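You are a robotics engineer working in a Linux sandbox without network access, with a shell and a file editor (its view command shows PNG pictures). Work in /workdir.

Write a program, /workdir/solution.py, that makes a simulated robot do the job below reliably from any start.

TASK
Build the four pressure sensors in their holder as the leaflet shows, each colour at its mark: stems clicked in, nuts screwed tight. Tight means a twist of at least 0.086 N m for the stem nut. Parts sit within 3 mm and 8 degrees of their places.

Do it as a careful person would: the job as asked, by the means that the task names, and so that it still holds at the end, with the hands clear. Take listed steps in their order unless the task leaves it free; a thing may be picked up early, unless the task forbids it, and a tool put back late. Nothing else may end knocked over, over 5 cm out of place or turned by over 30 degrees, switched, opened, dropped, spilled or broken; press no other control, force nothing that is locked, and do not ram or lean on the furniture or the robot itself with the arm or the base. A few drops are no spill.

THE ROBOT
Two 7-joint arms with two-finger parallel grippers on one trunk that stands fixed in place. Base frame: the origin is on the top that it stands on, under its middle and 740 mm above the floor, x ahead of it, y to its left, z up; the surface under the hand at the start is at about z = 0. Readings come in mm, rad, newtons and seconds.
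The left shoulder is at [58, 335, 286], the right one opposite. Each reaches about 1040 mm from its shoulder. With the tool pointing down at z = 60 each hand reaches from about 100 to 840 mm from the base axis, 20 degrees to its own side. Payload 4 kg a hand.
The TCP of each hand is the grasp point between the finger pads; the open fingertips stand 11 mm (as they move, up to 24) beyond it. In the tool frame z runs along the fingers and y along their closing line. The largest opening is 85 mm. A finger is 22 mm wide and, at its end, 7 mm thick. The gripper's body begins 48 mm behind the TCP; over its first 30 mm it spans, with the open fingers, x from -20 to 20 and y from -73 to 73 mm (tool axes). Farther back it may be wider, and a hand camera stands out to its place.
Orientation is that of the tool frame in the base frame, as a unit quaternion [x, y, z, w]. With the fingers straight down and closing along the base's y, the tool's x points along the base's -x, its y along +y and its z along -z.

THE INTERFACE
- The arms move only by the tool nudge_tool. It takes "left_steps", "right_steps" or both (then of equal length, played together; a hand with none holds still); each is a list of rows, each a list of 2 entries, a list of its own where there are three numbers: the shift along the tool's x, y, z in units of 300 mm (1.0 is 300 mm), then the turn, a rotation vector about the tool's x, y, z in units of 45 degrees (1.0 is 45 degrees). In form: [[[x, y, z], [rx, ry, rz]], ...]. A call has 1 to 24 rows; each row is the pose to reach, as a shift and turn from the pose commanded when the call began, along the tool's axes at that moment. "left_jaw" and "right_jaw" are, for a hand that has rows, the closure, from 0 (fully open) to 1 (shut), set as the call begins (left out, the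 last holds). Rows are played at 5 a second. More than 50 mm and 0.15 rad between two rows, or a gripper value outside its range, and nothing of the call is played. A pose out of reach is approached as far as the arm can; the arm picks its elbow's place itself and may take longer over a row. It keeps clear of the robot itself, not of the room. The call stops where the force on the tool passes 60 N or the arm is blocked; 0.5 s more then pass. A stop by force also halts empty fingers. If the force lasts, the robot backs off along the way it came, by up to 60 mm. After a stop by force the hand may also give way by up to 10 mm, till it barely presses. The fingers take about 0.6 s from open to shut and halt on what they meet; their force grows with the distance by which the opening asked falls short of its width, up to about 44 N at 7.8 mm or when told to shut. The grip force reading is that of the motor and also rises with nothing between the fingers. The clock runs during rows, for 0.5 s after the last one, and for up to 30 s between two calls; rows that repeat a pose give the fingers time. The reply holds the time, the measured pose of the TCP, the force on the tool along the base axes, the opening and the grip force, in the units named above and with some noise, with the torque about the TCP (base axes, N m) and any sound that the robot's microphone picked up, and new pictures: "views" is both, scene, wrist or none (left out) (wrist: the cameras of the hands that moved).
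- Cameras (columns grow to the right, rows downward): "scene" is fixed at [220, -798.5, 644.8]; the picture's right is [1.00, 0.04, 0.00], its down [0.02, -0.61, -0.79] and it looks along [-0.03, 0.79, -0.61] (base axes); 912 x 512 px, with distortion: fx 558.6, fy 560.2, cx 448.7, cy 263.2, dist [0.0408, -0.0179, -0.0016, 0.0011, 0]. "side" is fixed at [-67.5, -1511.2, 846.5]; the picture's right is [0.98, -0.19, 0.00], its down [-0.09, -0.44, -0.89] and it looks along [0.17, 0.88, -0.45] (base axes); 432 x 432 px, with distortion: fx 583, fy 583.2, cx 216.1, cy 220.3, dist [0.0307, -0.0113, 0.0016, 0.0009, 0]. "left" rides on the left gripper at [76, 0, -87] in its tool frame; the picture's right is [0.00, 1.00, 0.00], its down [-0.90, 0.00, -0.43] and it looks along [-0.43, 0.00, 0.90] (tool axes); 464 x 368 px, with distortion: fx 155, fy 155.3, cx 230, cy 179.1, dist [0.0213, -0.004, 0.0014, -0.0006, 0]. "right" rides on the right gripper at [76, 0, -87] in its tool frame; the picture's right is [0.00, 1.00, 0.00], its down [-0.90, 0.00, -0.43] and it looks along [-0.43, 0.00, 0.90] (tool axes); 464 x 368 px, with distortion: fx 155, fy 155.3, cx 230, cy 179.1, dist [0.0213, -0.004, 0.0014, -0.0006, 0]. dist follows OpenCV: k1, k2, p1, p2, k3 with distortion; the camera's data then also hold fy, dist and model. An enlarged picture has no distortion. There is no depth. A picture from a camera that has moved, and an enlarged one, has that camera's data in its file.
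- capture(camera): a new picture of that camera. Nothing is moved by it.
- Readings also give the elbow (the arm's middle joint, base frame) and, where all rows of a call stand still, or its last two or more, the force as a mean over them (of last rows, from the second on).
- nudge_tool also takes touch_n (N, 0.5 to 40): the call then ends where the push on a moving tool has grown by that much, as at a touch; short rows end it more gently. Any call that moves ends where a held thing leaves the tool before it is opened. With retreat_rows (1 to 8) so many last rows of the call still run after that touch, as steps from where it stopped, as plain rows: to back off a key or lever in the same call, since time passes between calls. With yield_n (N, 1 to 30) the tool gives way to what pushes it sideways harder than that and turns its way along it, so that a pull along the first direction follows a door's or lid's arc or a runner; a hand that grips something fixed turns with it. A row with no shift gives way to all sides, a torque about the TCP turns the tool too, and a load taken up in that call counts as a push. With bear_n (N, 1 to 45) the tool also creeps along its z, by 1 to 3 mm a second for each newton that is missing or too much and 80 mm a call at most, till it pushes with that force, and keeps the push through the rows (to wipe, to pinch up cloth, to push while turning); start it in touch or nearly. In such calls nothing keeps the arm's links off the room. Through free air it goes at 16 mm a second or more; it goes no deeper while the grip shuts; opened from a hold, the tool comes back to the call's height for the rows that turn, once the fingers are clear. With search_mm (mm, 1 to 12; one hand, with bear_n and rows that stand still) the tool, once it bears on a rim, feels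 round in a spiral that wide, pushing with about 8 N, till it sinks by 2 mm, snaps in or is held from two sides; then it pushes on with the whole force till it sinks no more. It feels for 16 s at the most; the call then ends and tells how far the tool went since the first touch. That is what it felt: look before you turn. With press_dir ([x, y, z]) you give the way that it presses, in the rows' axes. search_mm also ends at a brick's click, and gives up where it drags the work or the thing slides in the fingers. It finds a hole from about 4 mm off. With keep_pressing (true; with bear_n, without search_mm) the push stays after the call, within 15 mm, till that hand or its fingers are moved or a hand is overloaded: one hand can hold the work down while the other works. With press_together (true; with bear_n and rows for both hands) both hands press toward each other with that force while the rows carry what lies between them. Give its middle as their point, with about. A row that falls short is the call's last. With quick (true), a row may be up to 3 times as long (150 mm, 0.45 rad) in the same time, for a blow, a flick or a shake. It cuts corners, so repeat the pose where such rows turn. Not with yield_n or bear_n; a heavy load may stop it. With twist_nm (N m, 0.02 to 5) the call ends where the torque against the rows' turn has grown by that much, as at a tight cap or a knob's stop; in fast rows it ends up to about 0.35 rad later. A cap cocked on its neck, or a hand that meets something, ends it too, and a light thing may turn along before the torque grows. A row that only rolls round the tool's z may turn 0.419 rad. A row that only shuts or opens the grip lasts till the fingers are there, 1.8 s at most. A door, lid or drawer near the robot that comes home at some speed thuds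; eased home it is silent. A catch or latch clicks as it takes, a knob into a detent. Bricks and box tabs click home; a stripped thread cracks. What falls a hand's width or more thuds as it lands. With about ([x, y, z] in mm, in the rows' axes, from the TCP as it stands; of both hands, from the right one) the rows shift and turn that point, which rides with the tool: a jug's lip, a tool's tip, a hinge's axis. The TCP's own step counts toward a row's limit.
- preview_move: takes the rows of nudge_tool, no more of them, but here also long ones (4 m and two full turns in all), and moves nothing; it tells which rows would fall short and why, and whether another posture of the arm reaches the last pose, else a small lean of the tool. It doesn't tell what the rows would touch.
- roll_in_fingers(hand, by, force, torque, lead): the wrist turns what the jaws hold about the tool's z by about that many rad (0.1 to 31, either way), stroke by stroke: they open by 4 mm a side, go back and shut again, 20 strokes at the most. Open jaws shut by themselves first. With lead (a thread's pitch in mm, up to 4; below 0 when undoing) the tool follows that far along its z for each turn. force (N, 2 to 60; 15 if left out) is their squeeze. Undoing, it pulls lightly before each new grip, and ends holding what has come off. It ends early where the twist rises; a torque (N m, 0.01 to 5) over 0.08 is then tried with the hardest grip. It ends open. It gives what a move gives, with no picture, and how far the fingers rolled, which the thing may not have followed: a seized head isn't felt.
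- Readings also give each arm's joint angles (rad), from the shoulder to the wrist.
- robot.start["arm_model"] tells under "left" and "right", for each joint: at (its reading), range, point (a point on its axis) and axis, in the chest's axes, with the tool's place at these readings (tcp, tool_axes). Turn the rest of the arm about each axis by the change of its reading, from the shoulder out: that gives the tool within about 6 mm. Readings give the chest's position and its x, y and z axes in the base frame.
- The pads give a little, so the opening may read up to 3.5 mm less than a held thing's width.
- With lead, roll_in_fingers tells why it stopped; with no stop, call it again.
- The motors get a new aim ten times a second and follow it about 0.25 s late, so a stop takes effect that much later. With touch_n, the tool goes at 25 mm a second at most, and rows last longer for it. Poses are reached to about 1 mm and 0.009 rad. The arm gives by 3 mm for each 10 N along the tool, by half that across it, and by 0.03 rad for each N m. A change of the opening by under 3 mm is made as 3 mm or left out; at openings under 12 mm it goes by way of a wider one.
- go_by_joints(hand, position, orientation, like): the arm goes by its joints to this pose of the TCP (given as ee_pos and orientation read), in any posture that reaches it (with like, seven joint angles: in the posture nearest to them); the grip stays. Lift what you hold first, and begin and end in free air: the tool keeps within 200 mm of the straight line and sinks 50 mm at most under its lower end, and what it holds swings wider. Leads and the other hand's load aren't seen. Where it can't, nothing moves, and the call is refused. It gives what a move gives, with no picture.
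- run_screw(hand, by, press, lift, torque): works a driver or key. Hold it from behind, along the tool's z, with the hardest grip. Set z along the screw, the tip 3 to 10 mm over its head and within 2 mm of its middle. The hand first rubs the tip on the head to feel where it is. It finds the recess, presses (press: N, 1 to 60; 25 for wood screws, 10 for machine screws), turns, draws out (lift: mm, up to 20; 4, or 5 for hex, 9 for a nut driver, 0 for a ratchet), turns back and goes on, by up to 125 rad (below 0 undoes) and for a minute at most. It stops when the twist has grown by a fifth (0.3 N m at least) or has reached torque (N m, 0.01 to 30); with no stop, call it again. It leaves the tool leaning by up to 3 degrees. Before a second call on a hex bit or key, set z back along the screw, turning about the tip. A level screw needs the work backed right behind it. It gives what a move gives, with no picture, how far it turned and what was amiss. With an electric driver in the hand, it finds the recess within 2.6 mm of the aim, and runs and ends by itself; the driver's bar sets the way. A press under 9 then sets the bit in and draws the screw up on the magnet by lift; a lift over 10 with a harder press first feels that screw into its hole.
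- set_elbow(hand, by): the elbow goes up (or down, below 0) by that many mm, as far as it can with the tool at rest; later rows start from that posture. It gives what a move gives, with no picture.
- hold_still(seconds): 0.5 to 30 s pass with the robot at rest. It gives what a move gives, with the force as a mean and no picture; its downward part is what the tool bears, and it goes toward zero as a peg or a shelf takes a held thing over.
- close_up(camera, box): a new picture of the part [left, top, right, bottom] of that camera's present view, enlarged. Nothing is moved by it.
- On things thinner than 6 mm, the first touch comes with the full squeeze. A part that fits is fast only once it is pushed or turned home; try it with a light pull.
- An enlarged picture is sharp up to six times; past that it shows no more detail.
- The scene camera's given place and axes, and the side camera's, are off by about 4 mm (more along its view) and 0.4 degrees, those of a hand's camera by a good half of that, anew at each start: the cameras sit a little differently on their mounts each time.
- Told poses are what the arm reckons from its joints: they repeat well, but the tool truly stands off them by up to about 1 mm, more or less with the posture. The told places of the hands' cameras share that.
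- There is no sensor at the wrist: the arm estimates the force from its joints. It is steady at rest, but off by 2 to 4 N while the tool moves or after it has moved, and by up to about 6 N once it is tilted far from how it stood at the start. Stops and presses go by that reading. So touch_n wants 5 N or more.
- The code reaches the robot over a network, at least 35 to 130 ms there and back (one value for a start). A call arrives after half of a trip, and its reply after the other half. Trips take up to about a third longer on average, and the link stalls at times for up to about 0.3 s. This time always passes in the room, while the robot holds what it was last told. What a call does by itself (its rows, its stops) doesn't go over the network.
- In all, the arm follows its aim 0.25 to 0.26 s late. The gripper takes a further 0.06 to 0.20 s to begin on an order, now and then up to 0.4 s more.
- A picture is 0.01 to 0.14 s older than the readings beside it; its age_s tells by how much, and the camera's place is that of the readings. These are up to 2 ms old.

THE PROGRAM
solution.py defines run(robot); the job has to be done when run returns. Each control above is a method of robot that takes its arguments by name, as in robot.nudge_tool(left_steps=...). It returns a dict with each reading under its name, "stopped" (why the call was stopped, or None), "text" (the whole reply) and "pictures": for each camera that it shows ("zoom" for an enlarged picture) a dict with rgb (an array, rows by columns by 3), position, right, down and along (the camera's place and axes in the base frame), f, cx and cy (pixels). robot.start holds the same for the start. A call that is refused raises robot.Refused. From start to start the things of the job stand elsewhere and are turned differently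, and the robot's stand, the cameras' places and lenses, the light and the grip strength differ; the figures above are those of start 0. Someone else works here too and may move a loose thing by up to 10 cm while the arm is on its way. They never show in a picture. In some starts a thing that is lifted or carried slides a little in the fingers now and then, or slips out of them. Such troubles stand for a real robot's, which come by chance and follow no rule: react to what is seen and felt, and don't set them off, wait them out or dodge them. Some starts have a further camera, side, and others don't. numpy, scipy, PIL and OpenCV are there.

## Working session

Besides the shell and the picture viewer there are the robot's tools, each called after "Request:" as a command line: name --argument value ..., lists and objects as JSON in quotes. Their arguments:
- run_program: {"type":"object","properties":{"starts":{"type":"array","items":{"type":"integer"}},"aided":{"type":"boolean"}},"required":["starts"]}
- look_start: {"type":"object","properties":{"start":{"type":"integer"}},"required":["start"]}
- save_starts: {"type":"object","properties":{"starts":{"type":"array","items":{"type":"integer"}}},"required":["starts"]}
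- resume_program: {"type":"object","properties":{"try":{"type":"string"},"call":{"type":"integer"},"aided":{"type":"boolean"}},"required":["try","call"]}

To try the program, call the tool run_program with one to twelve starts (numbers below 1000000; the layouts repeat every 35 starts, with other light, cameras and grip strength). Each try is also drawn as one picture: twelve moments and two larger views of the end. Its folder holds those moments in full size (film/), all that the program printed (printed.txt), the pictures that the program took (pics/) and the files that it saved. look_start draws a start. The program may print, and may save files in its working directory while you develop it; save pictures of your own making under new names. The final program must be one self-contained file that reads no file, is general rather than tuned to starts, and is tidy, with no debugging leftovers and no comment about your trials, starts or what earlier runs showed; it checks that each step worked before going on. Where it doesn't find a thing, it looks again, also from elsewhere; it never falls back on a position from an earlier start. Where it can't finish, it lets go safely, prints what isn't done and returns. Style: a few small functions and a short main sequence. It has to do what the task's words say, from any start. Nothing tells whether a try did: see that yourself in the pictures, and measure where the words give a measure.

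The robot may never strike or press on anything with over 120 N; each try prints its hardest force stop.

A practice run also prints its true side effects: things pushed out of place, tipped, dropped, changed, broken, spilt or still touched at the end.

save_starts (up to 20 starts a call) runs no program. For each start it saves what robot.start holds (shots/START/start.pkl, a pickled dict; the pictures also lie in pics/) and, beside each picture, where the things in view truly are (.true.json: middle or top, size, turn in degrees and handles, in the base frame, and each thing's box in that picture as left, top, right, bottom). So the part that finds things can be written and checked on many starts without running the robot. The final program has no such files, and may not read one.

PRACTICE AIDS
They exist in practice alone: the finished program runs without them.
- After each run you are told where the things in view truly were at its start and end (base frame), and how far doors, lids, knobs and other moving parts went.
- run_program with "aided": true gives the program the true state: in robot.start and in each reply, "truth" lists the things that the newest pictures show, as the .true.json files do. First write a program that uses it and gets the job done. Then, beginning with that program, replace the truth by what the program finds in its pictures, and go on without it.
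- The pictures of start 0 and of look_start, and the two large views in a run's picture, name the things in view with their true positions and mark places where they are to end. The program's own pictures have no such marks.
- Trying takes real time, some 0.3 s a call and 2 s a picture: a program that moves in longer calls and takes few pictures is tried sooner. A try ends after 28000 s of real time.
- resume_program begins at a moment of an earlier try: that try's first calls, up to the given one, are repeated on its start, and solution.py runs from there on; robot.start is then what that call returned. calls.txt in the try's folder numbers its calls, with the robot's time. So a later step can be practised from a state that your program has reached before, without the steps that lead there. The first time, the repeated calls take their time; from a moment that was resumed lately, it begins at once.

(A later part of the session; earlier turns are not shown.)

```bash
cd /workdir && wc -l src/* && cat src/a_geom.py src/b_shapes.py src/c_vision.py
```

```text
  147 src/a_geom.py
  219 src/b_shapes.py
  160 src/c_vision.py
  166 src/d_scene.py
  257 src/e_robot.py
  410 src/f_job.py
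 1359 total
"""Builds four pressure sensors in their holder: sensors, stems, grommets, nuts. Lengths in mm, angles in rad."""
from contextlib import suppress
from dataclasses import dataclass, replace
from functools import lru_cache
from itertools import cycle, islice, pairwise, permutations, product

import cv2
import numpy as np
from numpy.linalg import inv, norm
from scipy.spatial import ConvexHull
from scipy.spatial.transform import Rotation as Rot

X, Y, UP = np.eye(3)
DEG = np.pi / 180


# ---------------------------------------------------------------- geometry

def unit(v):
    v = np.asarray(v, float)
    return v / np.maximum(norm(v, axis=-1, keepdims=True), 1e-9)


def wrap(angle, period=2 * np.pi):
    return (angle + period / 2) % period - period / 2


def turn(axis, angle):
    """Rotation matrix about a unit axis; a stack of them for an array of angles."""
    k = np.cross(np.eye(3), axis)
    angle = np.asarray(angle, float)[..., None, None]
    return np.eye(3) + np.sin(angle) * k + (1 - np.cos(angle)) * (k @ k)


def frame(rotation=np.eye(3), origin=(0, 0, 0)):
    rotation, origin = np.asarray(rotation, float), np.asarray(origin, float)
    out = np.zeros(np.broadcast_shapes(rotation.shape[:-2], origin.shape[:-1]) + (4, 4))
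    out[..., :3, :3], out[..., :3, 3], out[..., 3, 3] = rotation, origin, 1
    return out


def carried(pose, points):
    """Points given in a frame (or a stack of frames), in the frame's parent."""
    return points @ np.swapaxes(pose[..., :3, :3], -1, -2) + pose[..., None, :3, 3]


def local(pose, points):
    return (points - pose[:3, 3]) @ pose[:3, :3]


def shifted(pose, shift):
    return frame(origin=shift) @ pose


def grid(*axes):
    return np.stack(np.meshgrid(*axes, indexing="ij"), -1).reshape(-1, len(axes)).astype(float)


def span(low, high, step):
    return np.linspace(low, high, int(np.ceil(abs(high - low) / step - 1e-6)) + 1)


def raised(pose, height):
    return shifted(pose, height * UP)


def spins(count):
    return frame(turn(UP, np.arange(count) * 2 * np.pi / count))


def angle_between(first, second):
    return np.arccos(np.clip((np.sum(first[..., :3, :3] * second[..., :3, :3], (-1, -2)) - 1) / 2, -1, 1))


def gap_between(first, second):
    return norm(first[..., :3, 3] - second[..., :3, 3], axis=-1)


def strides(first, second, stride):
    """How many rows it takes to get from one pose to another."""
    return np.maximum(gap_between(first, second) / stride, angle_between(first, second) / 0.13)


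def between(first, last, shares):
    shares, swing = np.asarray(shares)[..., None], Rot.from_matrix(first[:3, :3].T @ last[:3, :3]).as_rotvec()
    return frame(first[:3, :3] @ Rot.from_rotvec(shares * swing).as_matrix(), first[:3, 3] + shares * (last - first)[:3, 3])


def line(first, last, stride=25):
    """The rows of a straight move."""
    return between(first, last, np.linspace(0, 1, int(strides(first, last, stride)) + 2)[1:])


def cheapest(costs, penalty):
    """The least total of cost and penalty, and its index; penalties are worked out only as far as needed."""
    totals, known = np.array(costs, float), set()
    while np.isfinite(totals).any():
        index = np.unravel_index(totals.argmin(), totals.shape)
        if index in known:
            return totals[index], index
        known.add(index)
        totals[index] += penalty(*index)
    return np.inf, (None,) * totals.ndim


class Linkage:
    """An arm with its elbow on top. A posture holds its heading, shoulder, elbow and three wrist angles."""

    COMFORT = np.array([[-1.8, 0.38, 0.6, -1.7, 0.4, -2.5], [1.8, 1.5, 2.35, 1.7, 1.7, 2.5]])
    LEEWAY = np.array([[0.8, 0.22, 0.3, 0.8, 0.28, 0.4], [0.8, 0.5, 0.13, 0.8, 0.25, 0.4]])

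    def __init__(self, model, chest):
        joints = carried(chest, np.array([*model["point"][1::2], model["tcp"]]))
        self.shoulder, (self.upper, self.fore, self.hand) = joints[0], norm(np.diff(joints, axis=0), axis=1)
        self.roll_sign = -np.sign(model["axis"][0][2])

    def wrists(self, poses):
        return poses[..., :3, 3] - self.hand * poses[..., :3, 2]

    def postures(self, poses):
        x, y, z = np.moveaxis(self.wrists(poses) - self.shoulder, -1, 0)
        cosine = (x * x + y * y + z * z - self.upper ** 2 - self.fore ** 2) / (2 * self.upper * self.fore)
        heading, bend = np.arctan2(y, x), np.arccos(np.clip(cosine, -1, 1))
        lean = np.arctan2(np.hypot(x, y), z) - np.arctan2(self.fore * np.sin(bend), self.upper + self.fore * np.cos(bend))
        hand = turn(Y, -lean - bend) @ turn(UP, -heading) @ poses[..., :3, :3] @ turn(UP, np.pi)
        return np.stack([heading, lean, bend, np.arctan2(hand[..., 1, 2], hand[..., 0, 2]),
                         np.arccos(np.clip(hand[..., 2, 2], -1, 1)), np.arctan2(hand[..., 2, 1], -hand[..., 2, 0])], -1)

    def forward(self, postures):
        """The elbows' places and the tool's poses."""
        heading, lean, bend, twist, flex, roll = np.moveaxis(postures, -1, 0)
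        upper = turn(UP, heading) @ turn(Y, lean)
        fore = upper @ turn(Y, bend)
        hand = fore @ turn(UP, twist) @ turn(Y, flex) @ turn(UP, roll + np.pi)
        elbows = self.shoulder + self.upper * upper[..., 2]
        return elbows, frame(hand, elbows + self.fore * fore[..., 2] + self.hand * hand[..., 2])

    def strain(self, postures):
        """0 for a comfortable posture, 1 close to a joint's limit."""
        return np.maximum((self.COMFORT[0] - postures) / self.LEEWAY[0],
                          (postures - self.COMFORT[1]) / self.LEEWAY[1]).max(-1).clip(0)

    def spine(self, poses):
        """Points along the forearm and the outer half of the upper arm."""
        elbows, shares = self.forward(self.postures(poses))[0], np.linspace(0, 1, 6)[:, None, None]
        return np.vstack([elbows + shares * (self.wrists(poses) - elbows),
                          elbows + shares * (self.shoulder - elbows) / 2]).reshape(-1, 3)


# ---------------------------------------------------------------- shapes

class Solid:
    """A convex piece of a thing; look names what sets it off from its background in a picture."""

    def __init__(self, *loops, look=None):
        self.corners, self.look = np.vstack(loops), look
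        self.planes = np.unique(ConvexHull(self.corners).equations.round(5), axis=0).astype(np.float32)

    def distance(self, points):
        return (self.planes[:, :3] @ points.T + self.planes[:, 3:]).max(0)

    def hides(self, eye, points, slack):
        """Which lines of sight enter the solid more than slack before their points."""
        rates = self.planes[:, :3] @ unit(points - eye).T + 1e-9
        crossings = -(self.planes[:, :3] @ eye + self.planes[:, 3])[:, None] / rates
        enter, leave = np.where(rates < 0, crossings, 0).max(0), np.where(rates > 0, crossings, np.inf).min(0)
        return enter < np.minimum(leave, norm(points - eye, axis=1) - slack)

    def rim(self, eye):
        """The corners on the contour, anticlockwise as the eye sees them."""
        rays = self.corners - eye
        ahead = unit(rays.mean(0))
        aside = unit(np.cross(ahead, rays[0] + 0.1))
        flat = rays @ np.stack([aside, np.cross(aside, ahead)], 1) / (rays @ ahead)[:, None]
        return self.corners[cv2.convexHull(np.float32(1000 * flat), returnPoints=False)[:, 0]]


def ring(radius, z, sides=18, x=0, y=0):
    angles = np.arange(sides) * 2 * np.pi / sides
    return np.stack([x + radius * np.cos(angles), y + radius * np.sin(angles), np.full(sides, z)], 1)


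def oblong(length, width, z, x=0, y=0):
    return np.array([[x + a * length / 2, y + b * width / 2, z] for a, b in ((1, 1), (-1, 1), (-1, -1), (1, -1))])


def block(length, width, low, high, x=0, y=0, look=None):
    return Solid(oblong(length, width, low, x, y), oblong(length, width, high, x, y), look=look)


def lathed(*profile, sides=18, look=None):
    return Solid(*[ring(radius, z, sides) for radius, z in profile], look=look)


@dataclass(eq=False)
class Shape:
    name: str
    solids: list
    prints: tuple = ()      # flat figures on it, each with its look
    grain: float = 2.0      # spacing of the points that trace its outline
    sides: int = 1          # in how many turns about its z it looks the same
    rests: tuple = ()       # ways to lie on a level support, the most useful first
    holds: tuple = ()       # closing direction, middle, width, drawback and play across the pads of each way to grip it
    seat: float = 0.0       # height of its foot when built in
    mouth: float = 0.0      # height of its foot where it begins to go in
    berth: float = 0.0      # room that the arms leave round it

    def __post_init__(self):
        self.corners = np.vstack([solid.corners for solid in self.solids])
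        self.middle = (self.corners.min(0) + self.corners.max(0)) / 2
        self.radius = norm(self.corners - self.middle, axis=1).max()
        self.height = self.corners[:, 2].max()


@dataclass(eq=False)
class Thing:
    shape: Shape
    pose: np.ndarray = None
    colour: str = "dark"

    @property
    def middle(self):
        return carried(self.pose, self.shape.middle)[0]

    @property
    def corners(self):
        return carried(self.pose, self.shape.corners)

    def at(self, pose):
        return replace(self, pose=pose)

    def distance(self, points):
        inside = np.float32(local(self.pose, points))
        return np.min([solid.distance(inside) for solid in self.shape.solids], 0)


@dataclass(eq=False)
class Part(Thing):
    name: str = ""
    base: Thing = None          # what it is built on
    seat: np.ndarray = None     # its place on the base
    after: Thing = None         # the part that has to be in before it
    placed: bool = False
    clicked: bool = False
    done: bool = False
    attempts: int = 0

    @property
    def goal(self):
        return self.base.pose @ self.seat


def hidden(eye, points, things):
    """Which of the points the things hide from the eye."""
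    covered, rays = np.zeros(len(points), bool), unit(points - eye)
    for thing in things:
        offset = thing.middle - eye
        if thing.shape is not TABLE and (offset @ offset - (rays @ offset) ** 2 < thing.shape.radius ** 2).any():
            own_eye, own_points = local(thing.pose, eye), local(thing.pose, points)
            for solid in thing.shape.solids:
                covered |= solid.hides(own_eye, own_points, 1.5)
    return covered


def resting(middle, height, axis=X, degrees=0):
    """A pose with the point at that height of the shape's axis above the origin."""
    return frame(turn(axis, degrees * DEG), height * UP) @ frame(origin=-middle * UP)


COLOURS = ("red", "yellow", "green", "blue")
POCKETS = (-105, -35, 35, 105)
MARK_ROW = -49
BAR_HOLES = (-75, -25, 25, 75)
ROUND = 24
HEXAGON = 7.4 / np.cos(30 * DEG)
SLOPE = turn(X, 63 * DEG)

SENSOR = Shape(
    "sensor",
    [Solid(oblong(50, 20, 0), oblong(50, 20, 17), *[oblong(a, b, z) for a, b in ((56, 20), (50, 26)) for z in (3, 14)],
           look="own")],
    prints=[(oblong(9.2, 18.4, 17, x), "plain") for x in (-18, 18)] + [(ring(4.8, 17), "dark")],
    grain=4, sides=2, seat=8, mouth=15,
    rests=[resting(8.5, 8.5), resting(8.5, 13, X, 90), resting(8.5, 8.5, X, 180), resting(8.5, 28, Y, 90)],
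    holds=[(Y, (x, 0, z), 26, abs(x) / 20, 8) for x in (-14, 0, 14) for z in (6, 12)]
    + [(X, (0, 0, z), 56, 0.7, 8) for z in (6, 12)] + [(UP, (0, y, 8.5), 17, 1, 8) for y in (-4, 4)])
STEM = Shape(
    "stem",
    [lathed((3, 0), (4.45, 1.5), (4.45, 9), look="brass"), lathed((8, 9), (8, 12), look="own"),
     lathed((5, 12), (5, 39), (3.7, 41), look="own"), lathed((3.7, 41), (3.7, 54), look="own")],
    sides=ROUND, seat=16, mouth=25,
    rests=[resting(27, 6.4, Y, 96)],
    holds=[(Y, (0, 0, z), width, drawback, 8)
           for z, width, drawback in ((10.5, 16, 2), (25, 10, 0), (33, 10, 0), (38, 10, 1), (48, 7.4, 2))]
    + [(turn(Y, -6 * DEG) @ turn(X, skew * DEG) @ end, (0, 0, 27), width, 1.5 + abs(skew) / 10, 8 - abs(skew) / 5)
       for skew, width in ((0, 54.4), (11, 54.4), (-11, 54.4), (22, 53), (-22, 53)) for end in (UP, -UP)])
GROMMET = Shape(
    "grommet", [lathed((7.9, 0), (8.9, 1), (8.9, 8), (7.9, 9), look="dark")],
    prints=[(ring(5.7, 8.3), "dark"), (ring(5.7, 0.7)[::-1], "dark")],
    sides=ROUND, seat=28, mouth=70,
    rests=[resting(4.5, 4.5), resting(4.5, 8.9, X, 90)],
    holds=[(Y, (0, 0, 6), 17.8, 0, 6)])
BORE = replace(GROMMET, solids=[Solid(GROMMET.corners)])     # its sharp edge tells a grommet from a shadow
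NUT = Shape(
    "nut", [lathed((9, 0), (9, 2), look="own"), lathed((HEXAGON, 2), (HEXAGON, 20), (7.6, 21), sides=6, look="own")],
    grain=1.5, sides=6, seat=37, mouth=70,
    rests=[resting(10.5, 10.5), resting(10.5, 8.3, X, 95), resting(10.5, 10.5, X, 180)],
    holds=[(Y, (0, 0, 12), 14.8, 0, 8), (Y, (0, 0, 17), 14.8, 0.5, 8), (X, (0, 0, 12), 2 * HEXAGON, 4, 6),
           (X, (0, 0, 5), 18, 8, 6)])
HOLDER = Shape(
    "holder",
    [block(340, 106, 0, 8, y=-9), block(280, 72, 8, 15)]
    + [Solid(ring(5, 8, 6, x, y), ring(5, 11.5, 6, x, y)) for x in (-159, 159) for y in (34, -50)],
    prints=[(oblong(44, 20, 8.3, x, MARK_ROW), "vivid") for x in POCKETS], grain=4)
POCKET_RIMS = replace(HOLDER, prints=HOLDER.prints + [(oblong(27.2, 57, 15, x), "any") for x in POCKETS], grain=8)
MARK = Shape("mark", [block(44, 20, 0, 1)])
BAR = Shape("stem block", [block(200, 44, 0, 16, look="wood")],
            prints=[(ring(4.8, 16, x=x), "dark") for x in BAR_HOLES], grain=8, sides=2)
CARTON = Shape("carton", [block(150, 120, 0, 80, look="light")], grain=15, sides=2, berth=12)
LEAFLET = Shape("leaflet", [Solid(oblong(420, 193, 0, y=96.5), oblong(420, 297, 0, y=148.5) @ SLOPE.T)],
                prints=[(oblong(420, 297, 1, y=148.5) @ SLOPE.T, "light"), (oblong(135, 43, 1, 125, 66) @ SLOPE.T, "dark")],
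                grain=25, berth=8)
TABLE = Shape("table", [block(4000, 4000, -50, 0)])
TRUNK = Shape("trunk", [lathed((51, 0), (51, 60)), block(180, 48, 76, 96, x=-20), Solid(ring(18, 96), ring(18, 950, x=-180))],
              berth=8)
COLUMN = Shape("column", [lathed((47, 0), (47, 335))], berth=8)
HAND = Shape("idle hand", [lathed((80, -360), (80, 25))], berth=25)
UPPER_ARM = Shape("idle arm", [lathed((55, 0), (55, 470))], berth=20)
FIXTURES = [Thing(TABLE, frame()), Thing(TRUNK, frame())] + [Thing(COLUMN, frame(origin=(60, y, 0))) for y in (-330, 330)]


def fingertip(opening):
    """How far the fingertips stand beyond the TCP."""
    return np.sqrt(57.15 ** 2 - (opening / 2 - 6) ** 2) - 32.8


@lru_cache(None)
def gripper(opening):
    """The hand at that opening: the fingers as its camera sees them, and balls (centre, radius) that fill all of it."""
    half, tip = opening / 2, fingertip(opening)
    finger = [(11, half, half + 7, tip - 40, tip, 1), (9, half + 7, half + 14, tip - 40, tip - 7, 2),
              (11, half + 7, half + 20, tip - 40, tip - 20, 4), (20, half + 2, half + 28, tip - 62, tip - 33, 8),
              (20, half / 2 + 4, max(half + 32, 66), -90, tip - 58, 12)]
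    boxes = [((-x, min(side * a, side * b), back), (x, max(side * a, side * b), front), radius)
             for x, a, b, back, front, radius in finger for side in (-1, 1)] + [((-30, -38, -90), (30, 38, -48), 14)]
    fingers = Shape("hand", [Solid(grid(*zip(low, high))) for low, high, _ in boxes])
    boxes += [((-60, -18, -116), (103, 18, -74), 12), ((-40, -40, -140), (40, 40, -76), 20),
              ((20, -47, -175), (85, 47, -135), 14), ((-46, -46, -350), (46, 46, -120), 46)]
    balls = [grid(*[span(a + radius, b - radius, max(5, 1.3 * radius)) for a, b in zip(low, high)], [radius])
             for low, high, radius in boxes]
    return fingers, np.vstack(balls)


@lru_cache(None)
def grasps(shape, step):
    """The tool poses, in a part's frame, in which the pads can hold it, with the width and drawback of each."""
    found = []
    for (closing, middle, width, drawback, play), angle, aside, depth in product(
            shape.holds, np.arange(0, 360, step) * DEG, span(-1, 1, 0.5), (2.5, 4.5, 6.5)):
        ahead = turn(closing, angle) @ unit(np.cross(closing, np.eye(3)[abs(closing).argmin()]))
        tool = frame(np.stack([np.cross(closing, ahead), closing, ahead], 1), middle)
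        tool = tool @ frame(origin=(aside * play, 0, depth - fingertip(width)))
        corners = (local(tool, shape.corners)[:, None] + grid([-1, 1], [0], [-1, 1])).reshape(-1, 3)
        if Thing(gripper(width)[0], frame()).distance(corners).min() > -0.3:
            found.append((tool, width, drawback + 0.8 * aside ** 2 + 3 / depth))
    return [np.array(column) for column in zip(*found)]


# ---------------------------------------------------------------- pictures

HUES = {"red": (-3, 22), "yellow": (-83, 14), "green": (-148, 22), "blue": (125, 32), "wood": (-55, 13),
        "brass": (-72, 22)}


class View:
    """An undistorted picture with its camera's pose; screens are the things known to stand in it."""

    def __init__(self, picture, correction=np.eye(4), screens=()):
        axes = Rot.from_matrix(np.stack([picture[name] for name in ("right", "down", "along")], 1)).as_matrix()
        self.pose = frame(axes, picture["position"]) @ correction
        self.f, self.centre = picture["f"], np.array([picture["cx"], picture["cy"]]) - 0.33
        self.rgb, self.screens, self.layers = np.float32(picture["rgb"]), list(screens), {}

    @property
    def eye(self):
        return self.pose[:3, 3]

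    def pixels(self, points):
        inside = local(self.pose, points)
        return np.float32(inside[..., :2] * (self.f / np.maximum(inside[..., 2:], 1e-3)) + self.centre)

    def shows(self, points, margin=0):
        pixels = self.pixels(points)
        return ((pixels >= margin) & (pixels <= np.array(self.rgb.shape[1::-1]) - 1 - margin)).all(-1)

    def sample(self, image, points):
        """The image at a table of points; nan outside the picture."""
        return cv2.remap(image, self.pixels(points), None, cv2.INTER_LINEAR, borderValue=(np.nan,) * 3)

    def layer(self, look):
        """How much each pixel has that look; a clear edge is a step of 1."""
        if not self.layers:
            smooth = cv2.GaussianBlur(self.rgb, (0, 0), 0.7)
            tints = (smooth[::4, ::4] + 1).reshape(-1, 3)
            tints /= tints.mean(1, keepdims=True)
            cast = np.median(tints[np.ptp(tints, axis=1) <= max(0.3, np.ptp(tints, axis=1).min())], 0)
            burnt = np.clip((smooth[..., 1:2] - 225) / 25, 0, 1)
            red, green, blue = cv2.split(np.log(smooth / (cast + burnt * (1 - cast)) + 8))
            strength, self.hue = cv2.cartToPolar(red - green, blue - green, angleInDegrees=True)
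            light = 3 * np.log(cv2.transform(smooth, np.full((1, 3), 1 / 3)) + 8)
            self.layers = {"vivid": np.clip((strength - 0.15) / 0.3, 0, 1), "light": light, "dark": -light}
            self.layers["plain"] = 1 - self.layers["vivid"]
        if look not in self.layers:
            hue, width = HUES[look]
            self.layers[look] = self.layers["vivid"] * np.clip((width - abs(wrap(self.hue - hue, 360))) / 6 + 0.5, 0, 1)
        return self.layers[look]

    def contrast(self, look, points, outward):
        if look == "any":
            return abs(self.contrast("light", points, outward))
        layer = self.layer(look)
        return np.clip(self.sample(layer, points - outward) - self.sample(layer, points + outward), -1, 1)

    def outline(self, thing, others=()):
        """A thing's edges, look by look: points on them, the outward directions there, and which are in sight."""
        eye, solids, edges = local(thing.pose, self.eye), thing.shape.solids, {}
        loops = [(solid.rim(eye), solid.look, solid) for solid in solids if solid.look]
        loops += [(loop, look, None) for loop, look in thing.shape.prints if np.linalg.det(eye - loop[:3]) > 0]
        for loop, look, owner in loops:
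            sides = np.roll(loop, -1, 0) - loop
            lengths = np.r_[0, np.cumsum(norm(np.cross(sides, unit(eye - loop)), axis=1) + 1e-6)]
            places = np.interp(np.arange(0.5, lengths[-1] / thing.shape.grain) * thing.shape.grain, lengths,
                               np.arange(len(lengths)))
            index = places.astype(int) % len(loop)
            points = loop[index] + (places % 1)[:, None] * sides[index]
            outward = unit(np.cross(sides[index], eye - points))
            bare = np.ones(len(points), bool)
            for solid in solids:
                if owner and solid.look and solid is not owner:
                    bare &= ~solid.hides(eye, points + 0.7 * outward, -np.inf)
            edges.setdefault(thing.colour if look == "own" else look, []).append(np.hstack([points, outward])[bare])
        for look, found in edges.items():
            found = np.vstack(found)
            points, outward = carried(thing.pose, found[:, :3]), found[:, 3:] @ thing.pose[:3, :3].T
            seen = ~self.hidden(np.vstack([points + outward, points - outward]), others).reshape(2, -1).any(0)
            if len(points):
                yield look, points, outward, seen

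    def hidden(self, points, others=()):
        return hidden(self.eye, points, [*self.screens, *others])

    def edge(self, look, points, outward, reach):
        """How far outward of each point the picture shows that edge, how clearly, and a pixel's size there."""
        pixel = np.median(local(self.pose, points)[:, 2]) / self.f
        steps = np.linspace(-1, 1, 21) * max(reach, 2 * pixel)
        near = max(0.8 * pixel, steps[1] - steps[0]) * outward
        line = points + steps[:, None, None] * outward
        slope = norm(self.sample(self.rgb, line + near) - self.sample(self.rgb, line - near), axis=2)
        strength = np.nan_to_num(slope / (slope + 40) * np.clip(2 * self.contrast(look, line, 2.5 * near), 0, 1))
        peak = strength.max(0)
        weights = np.maximum(strength - 0.75 * peak, 0) + 1e-9
        return steps @ weights / weights.sum(0), np.clip(peak / 0.15 - 0.3, 0, 1), pixel


def search(views, thing, poses, shifts, probe, others=()):
    """Of the poses, each moved by each of the shifts, the one whose outline shows best, and its score (1 at most)."""
    best = -1.0, None
    for pose in poses:
        edges = [(view.contrast(look, points + shifts[:, None], probe * outward), seen)
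                 for view in views for look, points, outward, seen in view.outline(thing.at(pose), others)]
        if edges:
            contrasts, seen = map(np.hstack, zip(*edges))
            pictured = np.isfinite(contrasts)
            count = 0.65 * pictured[:, seen].sum(1) + 0.35 * np.maximum(pictured.sum(1), len(seen) / len(views))
            scores = np.nansum(contrasts[:, seen], 1) / count
            if scores.max() > best[0]:
                best = scores.max(), shifted(pose, shifts[scores.argmax()])
    return best


def likeness(views, thing, others=(), probe=1.2):
    return search(views, thing, [thing.pose], np.zeros((1, 3)), probe, others)[0]


def freedom(slide, swing, axes=np.eye(3)):
    """How far a thing may be off along (mm) and about (degrees) the given axes."""
    return np.kron(np.eye(2), axes) * np.r_[slide, np.multiply(swing, DEG)]


def fit(views, thing, spread, others=(), reaches=(3, 2, 1, 1)):
    """The thing, slid and turned until its outline lies on the edges in the pictures."""
    used = np.zeros(6)
    for reach in reaches:
        rows, middle = [np.zeros((0, 9))], thing.middle
        for view in views:
            for look, points, outward, seen in view.outline(thing, others):
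                gaps, clear, pixel = view.edge(look, points, outward, reach)
                rates = np.hstack([outward, np.cross(points - middle, outward)]) @ spread
                rows.append(np.c_[rates, gaps, clear * seen, np.full(len(gaps), 0.15 + 0.5 * abs(pixel))])
        rows, step = np.vstack(rows), np.zeros(6)
        rates, (gaps, clear, noise) = rows[:, :6], rows[:, 6:].T
        for tolerance in (1, 0.5, 0.25, 0.1):
            weights = clear / noise ** 2 / (1 + ((gaps - rates @ step) / (noise + tolerance * reach)) ** 2) ** 2
            step = np.linalg.solve((rates.T * weights) @ rates + np.eye(6), rates.T @ (weights * gaps) - used)
        used += step
        move = spread @ step
        thing = thing.at(frame(Rot.from_rotvec(move[3:]).as_matrix(), middle + move[:3]) @ shifted(thing.pose, -middle))
    return thing


def pad_faces(opening):
    """The light side faces of both fingers, which the hand's camera sees."""
    end = fingertip(opening) - 4.52
    faces = [oblong(34.07, 5.1, 11, 34.07 / 2 - end, side * (opening / 2 + 4.13)) @ turn(Y, 90 * DEG).T for side in (-1, 1)]
    return Shape("pads", [Solid(*faces, np.zeros((1, 3)))], prints=[(face, "light") for face in faces], grain=1.2)


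def calibrate(views, tool, opening):
    """What has to be added to the told pose of a hand's camera for the fingers to show where they are."""
    pads = Thing(pad_faces(opening), tool)
    for view in views:
        view.screens.clear()
    for shifts in grid(*[span(-9, 9, 0.8)] * 3), grid([0], [0], span(-5, 5, 0.2)):
        pose = search(views, pads, [pads.pose], shifts @ tool[:3, :3].T, 0.6)[1]
        pads = fit(views, pads.at(frame(tool[:3, :3], pose[:3, 3])), freedom([3] * 3, [0.3] * 3), reaches=(0.8, 0.5, 0.3))
    return inv(views[0].pose) @ tool @ inv(pads.pose) @ views[0].pose
```

```bash
cd /workdir && cat src/d_scene.py src/e_robot.py
```

```text
# ---------------------------------------------------------------- finding things

LEVEL = freedom([10, 10, 0], [0, 0, 10])
EVERYWHERE = ((-60, 1200), (-780, 780))


def patches(views, look, known, area=EVERYWHERE, height=8, step=3):
    """Connected groups of places at that height that have the look and are not covered by a known thing."""
    axes = [span(*limits, step) for limits in area]
    cells = grid(*axes, [height]).reshape(len(axes[0]), -1, 3)
    marked = np.zeros(cells.shape[:2], bool)
    for view in views:
        layer = view.layer(look)
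        if look == "dark":
            width = int(30 * view.f / view.eye[2]) | 1
            layer = cv2.morphologyEx(layer, cv2.MORPH_TOPHAT, np.ones((width, width))) / 4
        found = view.sample(layer, cells) > 0.5
        rays = unit(cells[found] - view.eye)
        found[found] = (rays[:, 2] < height / 400 - 0.6) & ~view.hidden(cells[found] + 2 * (height - 8) * rays, known)
        marked |= found
    for thing in known:
        marked[marked] = thing.distance(cells[marked]) > 4
    marked = cv2.morphologyEx(np.uint8(marked), cv2.MORPH_CLOSE, np.ones((3, 3)))
    count, labels = cv2.connectedComponents(marked)
    stout = cv2.erode(marked, np.ones((2, 2))) > 0
    return [cells[labels == label] for label in np.unique(labels[stout])]


def best_views(views, points):
    """The views that show any of the points from the camera place that looks on them most steeply."""
    points = np.reshape(points, (-1, 3))
    showing = [view for view in views if view.shows(points).any()]

    def merit(view):
        alike = [other for other in showing if norm(other.eye - view.eye) < 85]
        shown = np.any([other.shows(points, 12) for other in alike], 0) & ~view.hidden(points)
        return unit(view.eye - points.mean(0))[2] + shown.mean(), alike

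    return max(map(merit, showing), key=lambda pair: pair[0], default=(0, []))[1]


def support(things, places):
    """The height of the holder, block or sensor that is well under each place."""
    heights = np.arange(0.5, 26)
    columns = (places[:, None] * [1, 1, 0] + grid([-3, 3], [-3, 3], heights)).reshape(-1, 3)
    filled = np.zeros(len(columns), bool)
    for thing in things:
        if thing.shape in (HOLDER, BAR, SENSOR):
            filled |= thing.distance(columns) < 0
    return (filled.reshape(len(places), 4, -1) * (heights + 0.5)).max(2).min(1)


def turnings(shape, rest, step):
    period = 2 * np.pi / (shape.sides if abs(rest[2, 2]) > 0.99 else 1)
    return frame(turn(UP, span(0, period, step)[:-1])) @ rest


def sockets(things):
    """The poses in which a stem can stand."""
    holes = {BAR: [(x, 0, 7) for x in BAR_HOLES], SENSOR: [(0, 0, 8)]}
    return [thing.pose @ frame(origin=hole) for thing in things for hole in holes.get(thing.shape, [])]


def match_patch(views, part, rest, cells, others):
    """The score and pose of the part, resting in that way, that best explains a patch."""
    size = np.ptp(carried(rest, part.shape.corners)[:, :2], axis=0).max()
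    views, place = best_views(views, cells), cells.mean(0) * [1, 1, 0]
    near = [other for other in others if other.distance(place[None])[0] < 60 + other.shape.height]
    matches = [search(views, part, [pose], grid(*[span(-6, 6, 2)] * 2, [0]), 3, near) for pose in sockets(near)
               if part.shape is STEM and norm(pose[:2, 3] - place[:2]) < 35]
    if views and norm(np.ptp(cells, axis=0)) > 0.45 * size:
        floor, rays = support(near, cells), views[0].eye - cells
        rise = floor + carried(rest, part.shape.middle)[0, 2] - cells[:, 2]
        spots = np.c_[(cells + rays * (rise / rays[:, 2])[:, None])[:, :2], floor]
        place[2] = floor.max()
        matches.append(search(views, part, shifted(turnings(part.shape, rest, 9 / size), place), spots - place, 3, near))
    score, pose = best_of(matches, 0.3)
    if pose is None:
        return 0.0, None
    pose = search(views, part, [pose], grid(*[span(-4, 4, 1)] * 2, [0]), 1.5, near)[1]
    part = fit(views, part.at(pose), LEVEL, near, reaches=(2.5, 1.5))
    if part.shape is GROMMET:
        score = likeness(views, Thing(BORE, part.pose), near, 0.6)
    return (score + likeness(views, part, near, 1.5)) / 2 - 0.1 * (rest is not part.shape.rests[0]), part.pose


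def best_of(matches, least=0.0):
    return max([(least, None), *matches], key=lambda match: match[0])


def track(views, thing, others, reach=5):
    """Corrects the pose of a thing that stands about where it was thought to; gives how well it shows there."""
    score, pose = search(views, thing, [thing.pose], grid(*[span(-reach, reach, 1)] * 2, [0]), 1.5, others)
    if score > 0.25:
        thing.pose = fit(views, thing.at(pose), freedom([3, 3, 0], [0, 0, 50 / thing.shape.radius]), others, (2, 1, 1)).pose
    return score


def settle(views, part, others):
    """The pose of a part seen from two places: level on its support, unless it is seen to lean on something."""
    level = fit(views, part, LEVEL, others)
    if all(other.distance(level.corners).min() > 3 for other in others if other.shape is not TABLE):
        return level.pose
    spread = freedom([5] * 3, [10, 10, 10 * (part.shape.sides < ROUND)], level.pose[:3, :3])
    free = fit(views, level, spread, others, (4, 3, 2, 1, 1))
    gain = likeness(views, free, others, 0.7) - likeness(views, level, others, 0.7)
    return free.pose if gain > 0.03 and norm(free.corners[:, 2] - level.corners[:, 2], np.inf) > 4 else level.pose


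def find_part(views, part, others, decoys=(), area=EVERYWHERE):
    """The score and pose of the best match of a part within an area; matches at the decoys count less."""
    alike = [other for other in others if other.shape.berth
             or (other.shape not in (TABLE, HOLDER, MARK) if part.shape is GROMMET else other.colour == part.colour)]
    groups, matches = [cells for cells in patches(views, part.colour, alike, area) if len(cells) < 600], []
    for rest in part.shape.rests:
        if best_of(matches)[0] < 0.7:
            matches += [(score - 0.15 * sum(gap_between(pose, decoy) < 25 for decoy in decoys), pose)
                        for score, pose in (match_patch(views, part, rest, cells, others) for cells in groups) if score]
    return best_of(matches)


def find_holder(views):
    """The holder, by its row of four marks."""
    marks = [cells.mean(0) for colour in COLOURS for cells in patches(views, colour, []) if 30 < len(cells) < 400]
    matches = []
    for first, last in permutations(marks, 2):
        place, yaw = (first + last) / 2, np.arctan2(*(last - first)[1::-1])
        if abs(norm(last - first) - np.ptp(POCKETS)) < 25 and min(norm(mark - place) for mark in marks) < 45:
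            poses = frame(turn(UP, yaw + span(-6, 6, 1.5) * DEG), place) @ frame(origin=[0, -MARK_ROW, -8])
            shifts = grid(*[span(-14, 14, 2)] * 2, [0])
            matches.append(search(best_views(views, [first, place, last]), Thing(POCKET_RIMS), poses, shifts, 2))
    pose = best_of(matches, 0.4)[1]
    return None if pose is None else fit(best_views(views, pose[:3, 3]), Thing(HOLDER, pose), LEVEL).pose


def find_marks(views, holder):
    """The colours of the holder's marks, in the order of its pockets."""
    def amount(colour, x):
        spots = carried(holder.pose, grid([x - 16, x + 16], span(-6, 6, 3) + MARK_ROW, [8.3]))
        return sum(np.nansum(view.sample(view.layer(colour), spots[None])) for view in views)

    amounts = {(colour, x): amount(colour, x) for colour in COLOURS for x in POCKETS}
    return max(permutations(COLOURS), key=lambda colours: sum(map(amounts.get, zip(colours, POCKETS))))


def find_leaflet(views, holder):
    """The leaflet, which stands behind the holder and faces it."""
    leaflet = Thing(LEAFLET)
    poses = holder.pose @ frame(turn(UP, span(-40, 40, 3) * DEG), [0, 170, 0])
    shifts = grid(span(-360, 360, 10), span(-160, 160, 10), [0]) @ holder.pose[:3, :3].T
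    return fit(views, leaflet.at(search(views, leaflet, poses, shifts, 9)[1]), 3 * LEVEL, reaches=(10, 6, 4)).pose


def find_wooden(views, shape, known):
    """The stem block or the carton, if it shows."""
    matches, step = [], shape.grain / 2
    for cells in patches(views, "wood", known, height=shape.height, step=step):
        place, showing = cells.mean(0) * [1, 1, 0], [view for view in views if view.shows(cells).any()]
        if len(cells) * step ** 2 > 3000:
            poses, shifts = shifted(turnings(shape, frame(), 2 * step / shape.radius), place), cells * [1, 1, 0] - place
            matches.append(search(showing, Thing(shape), poses, shifts, step, known))
    pose = best_of(matches, 0.42)[1]
    return None if pose is None else fit(best_views(views, carried(pose, shape.corners)), Thing(shape, pose), LEVEL,
                                         known, reaches=(2 * step, step, step / 2)).pose


# ---------------------------------------------------------------- the robot

DOWN = frame(np.diag([-1, 1, -1]))
ROWS = 24
TOUCH = 6                   # N
SPREAD = 11                 # by how much the fingers open to let go
HIGH, CLOSE = 350, 120      # heights of the TCP for a survey and for a close look


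class Trouble(Exception):
    """A step did not work."""


class NoWay(Trouble):
    """A step could not be planned."""


class Arm:
    def __init__(self, cell, side):
        start = cell.robot.start
        self.cell, self.side = cell, side
        self.links = Linkage(start["arm_model"][side], frame(np.transpose(start["chest axes"]), start["chest position"]))
        self.lens = View(cell.robot.capture(camera=side)["pictures"][side])
        self.lens.pose = inv(self.pose) @ self.lens.pose
        self.correction, self.aim = frame(), self.pose
        self.parking = frame(turn(UP, np.pi), self.links.shoulder + [470, 0, 80]) @ DOWN
        lean = turn(Y, self.links.postures(self.parking)[1])
        self.parked = [Thing(HAND, self.parking), Thing(UPPER_ARM, frame(lean, self.links.shoulder))]
        self.part = self.hold = self.width = None   # the part in the fingers, its pose in the tool frame, its width
        self.shunned = []                           # poses that have not worked

    @property
    def pose(self):
        readings = self.cell.readings
        return frame(Rot.from_quat(readings[f"{self.side}_orientation"]).as_matrix(), readings[f"{self.side}_ee_pos"])

    @property
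    def opening(self):
        return self.cell.readings[f"{self.side}_opening"]

    def call(self, control, aim=None, **arguments):
        """Uses a control that moves the arm; gives why it stopped early, if it did."""
        try:
            self.cell.readings = reply = getattr(self.cell.robot, control)(**arguments)
        except self.cell.robot.Refused as refusal:
            raise Trouble(refusal) from None
        if self.cell.current and "snap" in reply["text"].partition("heard")[2]:
            self.cell.current.clicked = True
        stopped = reply["stopped"] or ""
        if aim is None or stopped or "out of reach" in reply["text"]:
            aim = self.pose
        self.aim = between(aim, self.pose, min(0.2 + gap_between(self.aim, aim) / 200, 1))
        if self.part:
            self.part.pose = self.pose @ self.hold
            if self.opening < self.width - 4 or "left the" in stopped:
                self.part = None
                raise Trouble("it slipped out of the fingers")
        return stopped

    def steps(self, poses):
        """Poses as the controls take them, with the turns counted on past half a turn."""
        rows = inv(self.aim) @ poses
        turns = Rot.from_matrix(rows[:, :3, :3]).as_rotvec()
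        for last, this in zip(turns, turns[1:]):
            this -= 2 * np.pi * unit(this) * (norm(this - last) > np.pi)
        return {f"{self.side}_steps": np.stack([rows[:, :3, 3] / 300, turns / (45 * DEG)], 1).tolist()}

    def follow(self, poses, **options):
        for first in range(0, len(poses), ROWS):
            rows = poses[first:first + ROWS]
            stopped = self.call("nudge_tool", rows[-1], **self.steps(rows), **options)
            if stopped or strides(self.aim, rows[-1], 35) > 0.14:
                return stopped or "out of reach"

    def move(self, *poses):
        """Goes straight from pose to pose and comes to rest."""
        stopped = self.follow(np.vstack([line(*leg, 45) for leg in pairwise([self.aim, *poses, *poses[-1:] * 2])]))
        if stopped:
            raise Trouble(f"the {self.side} arm fell short ({stopped})")

    def lower(self, pose, force=TOUCH):
        """Goes gently towards the pose until the hand meets that force; gives how far it is left above it."""
        self.follow([*line(self.aim, pose, 1.9), pose], touch_n=force)
        return self.pose[2, 3] - pose[2, 3]

    def feel_in(self):
        """Feels round on the rim that the held part has met, until the part sinks in."""
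        self.call("nudge_tool", **self.steps([self.aim] * 2), bear_n=10, search_mm=4, press_dir=(-self.aim[2, :3]).tolist())

    def grip(self, opening):
        self.follow([self.aim] * 3, **{f"{self.side}_jaw": float(np.clip(1 - opening / 85, 0, 1))})

    def release(self):
        self.part = None
        self.grip(self.opening + SPREAD)

    def put_down(self):
        self.lower(raised(self.aim, -self.aim[2, 3]))
        self.release()

    def close_up(self, box):
        picture = self.cell.robot.close_up(camera=self.side, box=[int(edge) for edge in box])["pictures"]["zoom"]
        return View(picture, self.correction, [Thing(gripper(round(self.opening))[0], self.pose)])

    def picture(self, points, border):
        """A close-up of the points and of that much round them."""
        pixels = self.lens.pixels(local(self.pose, points)[:, None] + border * np.array([X, -X, Y, -Y])).reshape(-1, 2)
        size = np.array(self.lens.rgb.shape[1::-1])
        half = size / 2 * np.clip((np.ptp(pixels, axis=0) / size).max(), 1 / 6, 1)
        middle = np.clip((pixels.min(0) + pixels.max(0)) / 2, half, size - half)
        return self.close_up([*(middle - half), *(middle + half)])

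    def clearance(self, poses, opening, things, load=None, berth=0):
        """The least room, up to 20 mm, between the things and the arm in any of the poses."""
        balls = gripper(round(opening))[1]
        if load:
            filling = grid(*[span(axis.min(), axis.max(), 8) for axis in load.shape.corners.T])
            balls = np.vstack([balls, np.c_[carried(self.hold, filling), np.zeros(len(filling))]])
        poses = poses.reshape(-1, 4, 4)
        spine = self.links.spine(poses)
        centres = np.vstack([*carried(poses, balls[:, :3]), spine])
        radii, room = np.r_[np.tile(balls[:, 3], len(poses)), np.full(len(spine), 55)], 20
        for thing in *things, *[link for arm in self.cell.arms if arm is not self for link in arm.parked]:
            near = np.flatnonzero(centres[:, 2] - radii < thing.middle[2] + thing.shape.radius + 20 + room)
            near = near[norm(centres[near] - thing.middle, axis=1) - radii[near] < thing.shape.radius + room]
            if len(near):
                room = min(room, (thing.distance(centres[near]) - 1.15 * radii[near]).min() - (berth or thing.shape.berth))
        return room

    def crowding(self, poses, opening, things):
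        """A penalty for poses that come close to things; room underneath counts little."""
        if self.clearance(poses, opening, things) < 0.6 or self.clearance(raised(poses, 60), opening, []) < -5:
            return np.inf
        return max(8 / self.clearance(raised(poses, 6), opening, things) - 1, 0)

    def effort(self, poses):
        """What speaks against each pose, things apart; infinite if the arm can't take it."""
        strain = self.links.strain(self.links.postures(poses))
        tilt, slant = np.arccos(np.clip(-poses[..., 2, 2], -1, 1)), abs(poses[..., 2, 1])
        cost = 3 * strain ** 2 + 1.5 * tilt ** 2 + 3 * slant + self.cell.outside(self.links.wrists(poses)) / 150
        for pose in self.shunned:
            cost = cost + 3 * np.exp(-(gap_between(poses, pose) / 60) ** 2 - (angle_between(poses, pose) / 0.5) ** 2)
        return np.where((strain < 1) & (tilt < 68 * DEG) & (poses[..., 2, :] @ [103, 0, -74, 1] > 15), cost, np.inf)

    def posture_at(self, pose):
        """The posture at a pose near the present one, with the roll counted on from the joint's reading."""
        posture, roll = self.links.postures(pose), self.links.roll_sign * self.cell.readings[f"{self.side}_joint angles"][-1]
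        posture[-1] = roll + wrap(posture[-1] - roll)
        return posture

    def way_to(self, poses):
        return abs(self.links.postures(poses) - self.posture_at(self.pose)) @ [0.3, 0.3, 0.3, 0.1, 0.1, 0.1]

    def crossing(self, first, last, straight):
        """The rows between two poses on which the joints turn evenly, with the TCP on an arc or kept straight."""
        ends, count = np.array([self.posture_at(first), self.links.postures(last)]), 20
        for _ in range(2):
            shares = np.linspace(0, 1, count + 1)[:, None]
            poses, kept = self.links.forward(ends[0] + shares * (ends[1] - ends[0]))[1], slice(0 if straight else 2, 3)
            poses[:, kept, 3] = first[kept, 3] + shares * (last - first)[kept, 3]
            count = int(count * strides(poses[1:], poses[:-1], 42).max()) + 1
        return poses

    def routes(self, goal):
        """Ways up, across and down to the goal that are clear of all things, the lowest first."""
        things = self.cell.others(self.part)
        for height in sorted({max(height, min(self.aim[2, 3], goal[2, 3])) for height in (70, 110, 150, 220, 300, 380)}):
            first, last = [raised(pose, max(height - pose[2, 3], 0)) for pose in (self.aim, goal)]
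            for straight, bearable in (True, 0.3), (False, 1.2), (True, 1.2):
                across = self.crossing(first, last, straight)
                strain = self.links.strain(self.links.postures(across))
                swept = np.vstack([line(*leg, 8 if leg[0][2, 3] < 105 else 25) for leg in pairwise([first, *across])])
                if (strain.max() < max(bearable, min(strain[[0, -1]].max() + 0.1, 1.2), strain[0] * bearable)
                        and self.clearance(swept, self.opening, things, self.part, 8) > 0):
                    yield np.array([*line(self.aim, first), *across[1:-1], last, *line(last, goal)])
                    break

    def can_follow(self, poses):
        with suppress(self.cell.robot.Refused):
            return "fall short" not in self.cell.robot.preview_move(**self.steps(poses))["text"]

    def raise_elbow(self):
        if norm(self.links.forward(self.links.postures(self.pose))[0] - self.cell.readings[f"{self.side}_elbow"]) > 50:
            self.call("set_elbow", hand=self.side, by=300)

    def travel(self, goal, *later):
        """Goes to the goal, if there is a way to it and on through the later poses."""
        for route in islice(self.routes(goal), 3):
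            samples = route[np.unique(np.linspace(0, len(route) - 1, ROWS - len(later)).round().astype(int))]
            if self.can_follow([*samples, *later]):
                self.move(*route)
                self.raise_elbow()
                return True
        return False

    def go_home(self):
        """Goes by its joints into the parking posture, which has the elbow on top."""
        self.call("go_by_joints", hand=self.side, position=self.parking[:3, 3].tolist(),
                  orientation=Rot.from_matrix(self.parking[:3, :3]).as_quat().tolist(),
                  like=np.insert(self.links.postures(self.parking), 2, 0).tolist())

    def rise(self):
        self.follow(line(self.aim, raised(self.aim, HIGH - self.aim[2, 3])))

    def park(self):
        if gap_between(self.pose, self.parking) > 15 and not self.travel(self.parking):
            self.rise()
            self.go_home()


class Cell:
    """The robot and what is known of the things round it."""

    def __init__(self, robot):
        self.robot, self.readings = robot, robot.start
        self.arms = [Arm(self, side) for side in ("left", "right")]
        self.holder, self.leaflet, self.bar, self.carton = map(Thing, (HOLDER, LEAFLET, BAR, CARTON))
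        self.marks, self.parts = [], []
        self.current = None                         # the part that is being built in
        self.decoys = []                            # poses at which a part was thought to be, but was not
        self.swings = cycle((1, -1, 0.5, -0.5))     # turns of the camera for each further survey

    def others(self, *apart):
        things = [*FIXTURES, self.holder, self.leaflet, self.bar, self.carton, *self.marks, *self.parts]
        return [thing for thing in things if thing.pose is not None and thing not in apart]

    def doubt(self, part):
        self.decoys.append(part.pose)
        part.pose = None

    def outside(self, points):
        """How far the points lie outside the area that the known things span."""
        hull = ConvexHull(np.vstack([thing.corners[:, :2] for thing in self.others() if thing.shape is not TABLE]))
        return (points[..., :2] @ hull.equations[:, :2].T + hull.equations[:, 2]).max(-1).clip(0)

    def best(self, options, costs, penalty):
        """Each option is a series of tool poses. Gives the least total cost, with its arm's and its option's index."""
        efforts = [arm.effort(options).max(1) + arm.way_to(options[:, 0]) + (np.inf if other.part else 0)
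                   for arm, other in permutations(self.arms)]
        return cheapest(np.add(costs, efforts), lambda side, index: penalty(self.arms[side], index))

    def go_to_best(self, options, costs, penalty, limit=np.inf):
        """Takes an arm to the start of the best option that it can get to; gives the arm and the option's index."""
        penalty = lru_cache(None)(penalty)
        for attempt in range(12):
            total, (side, index) = self.best(options, costs, penalty)
            if total >= limit:
                break
            self.arms[1 - side].park()
            if attempt == 4:
                self.arms[side].park()
            if self.arms[side].travel(*options[index]):
                return self.arms[side], index
            self.arms[side].shunned.append(options[index, 0])
        raise NoWay("no hand can get there")
```

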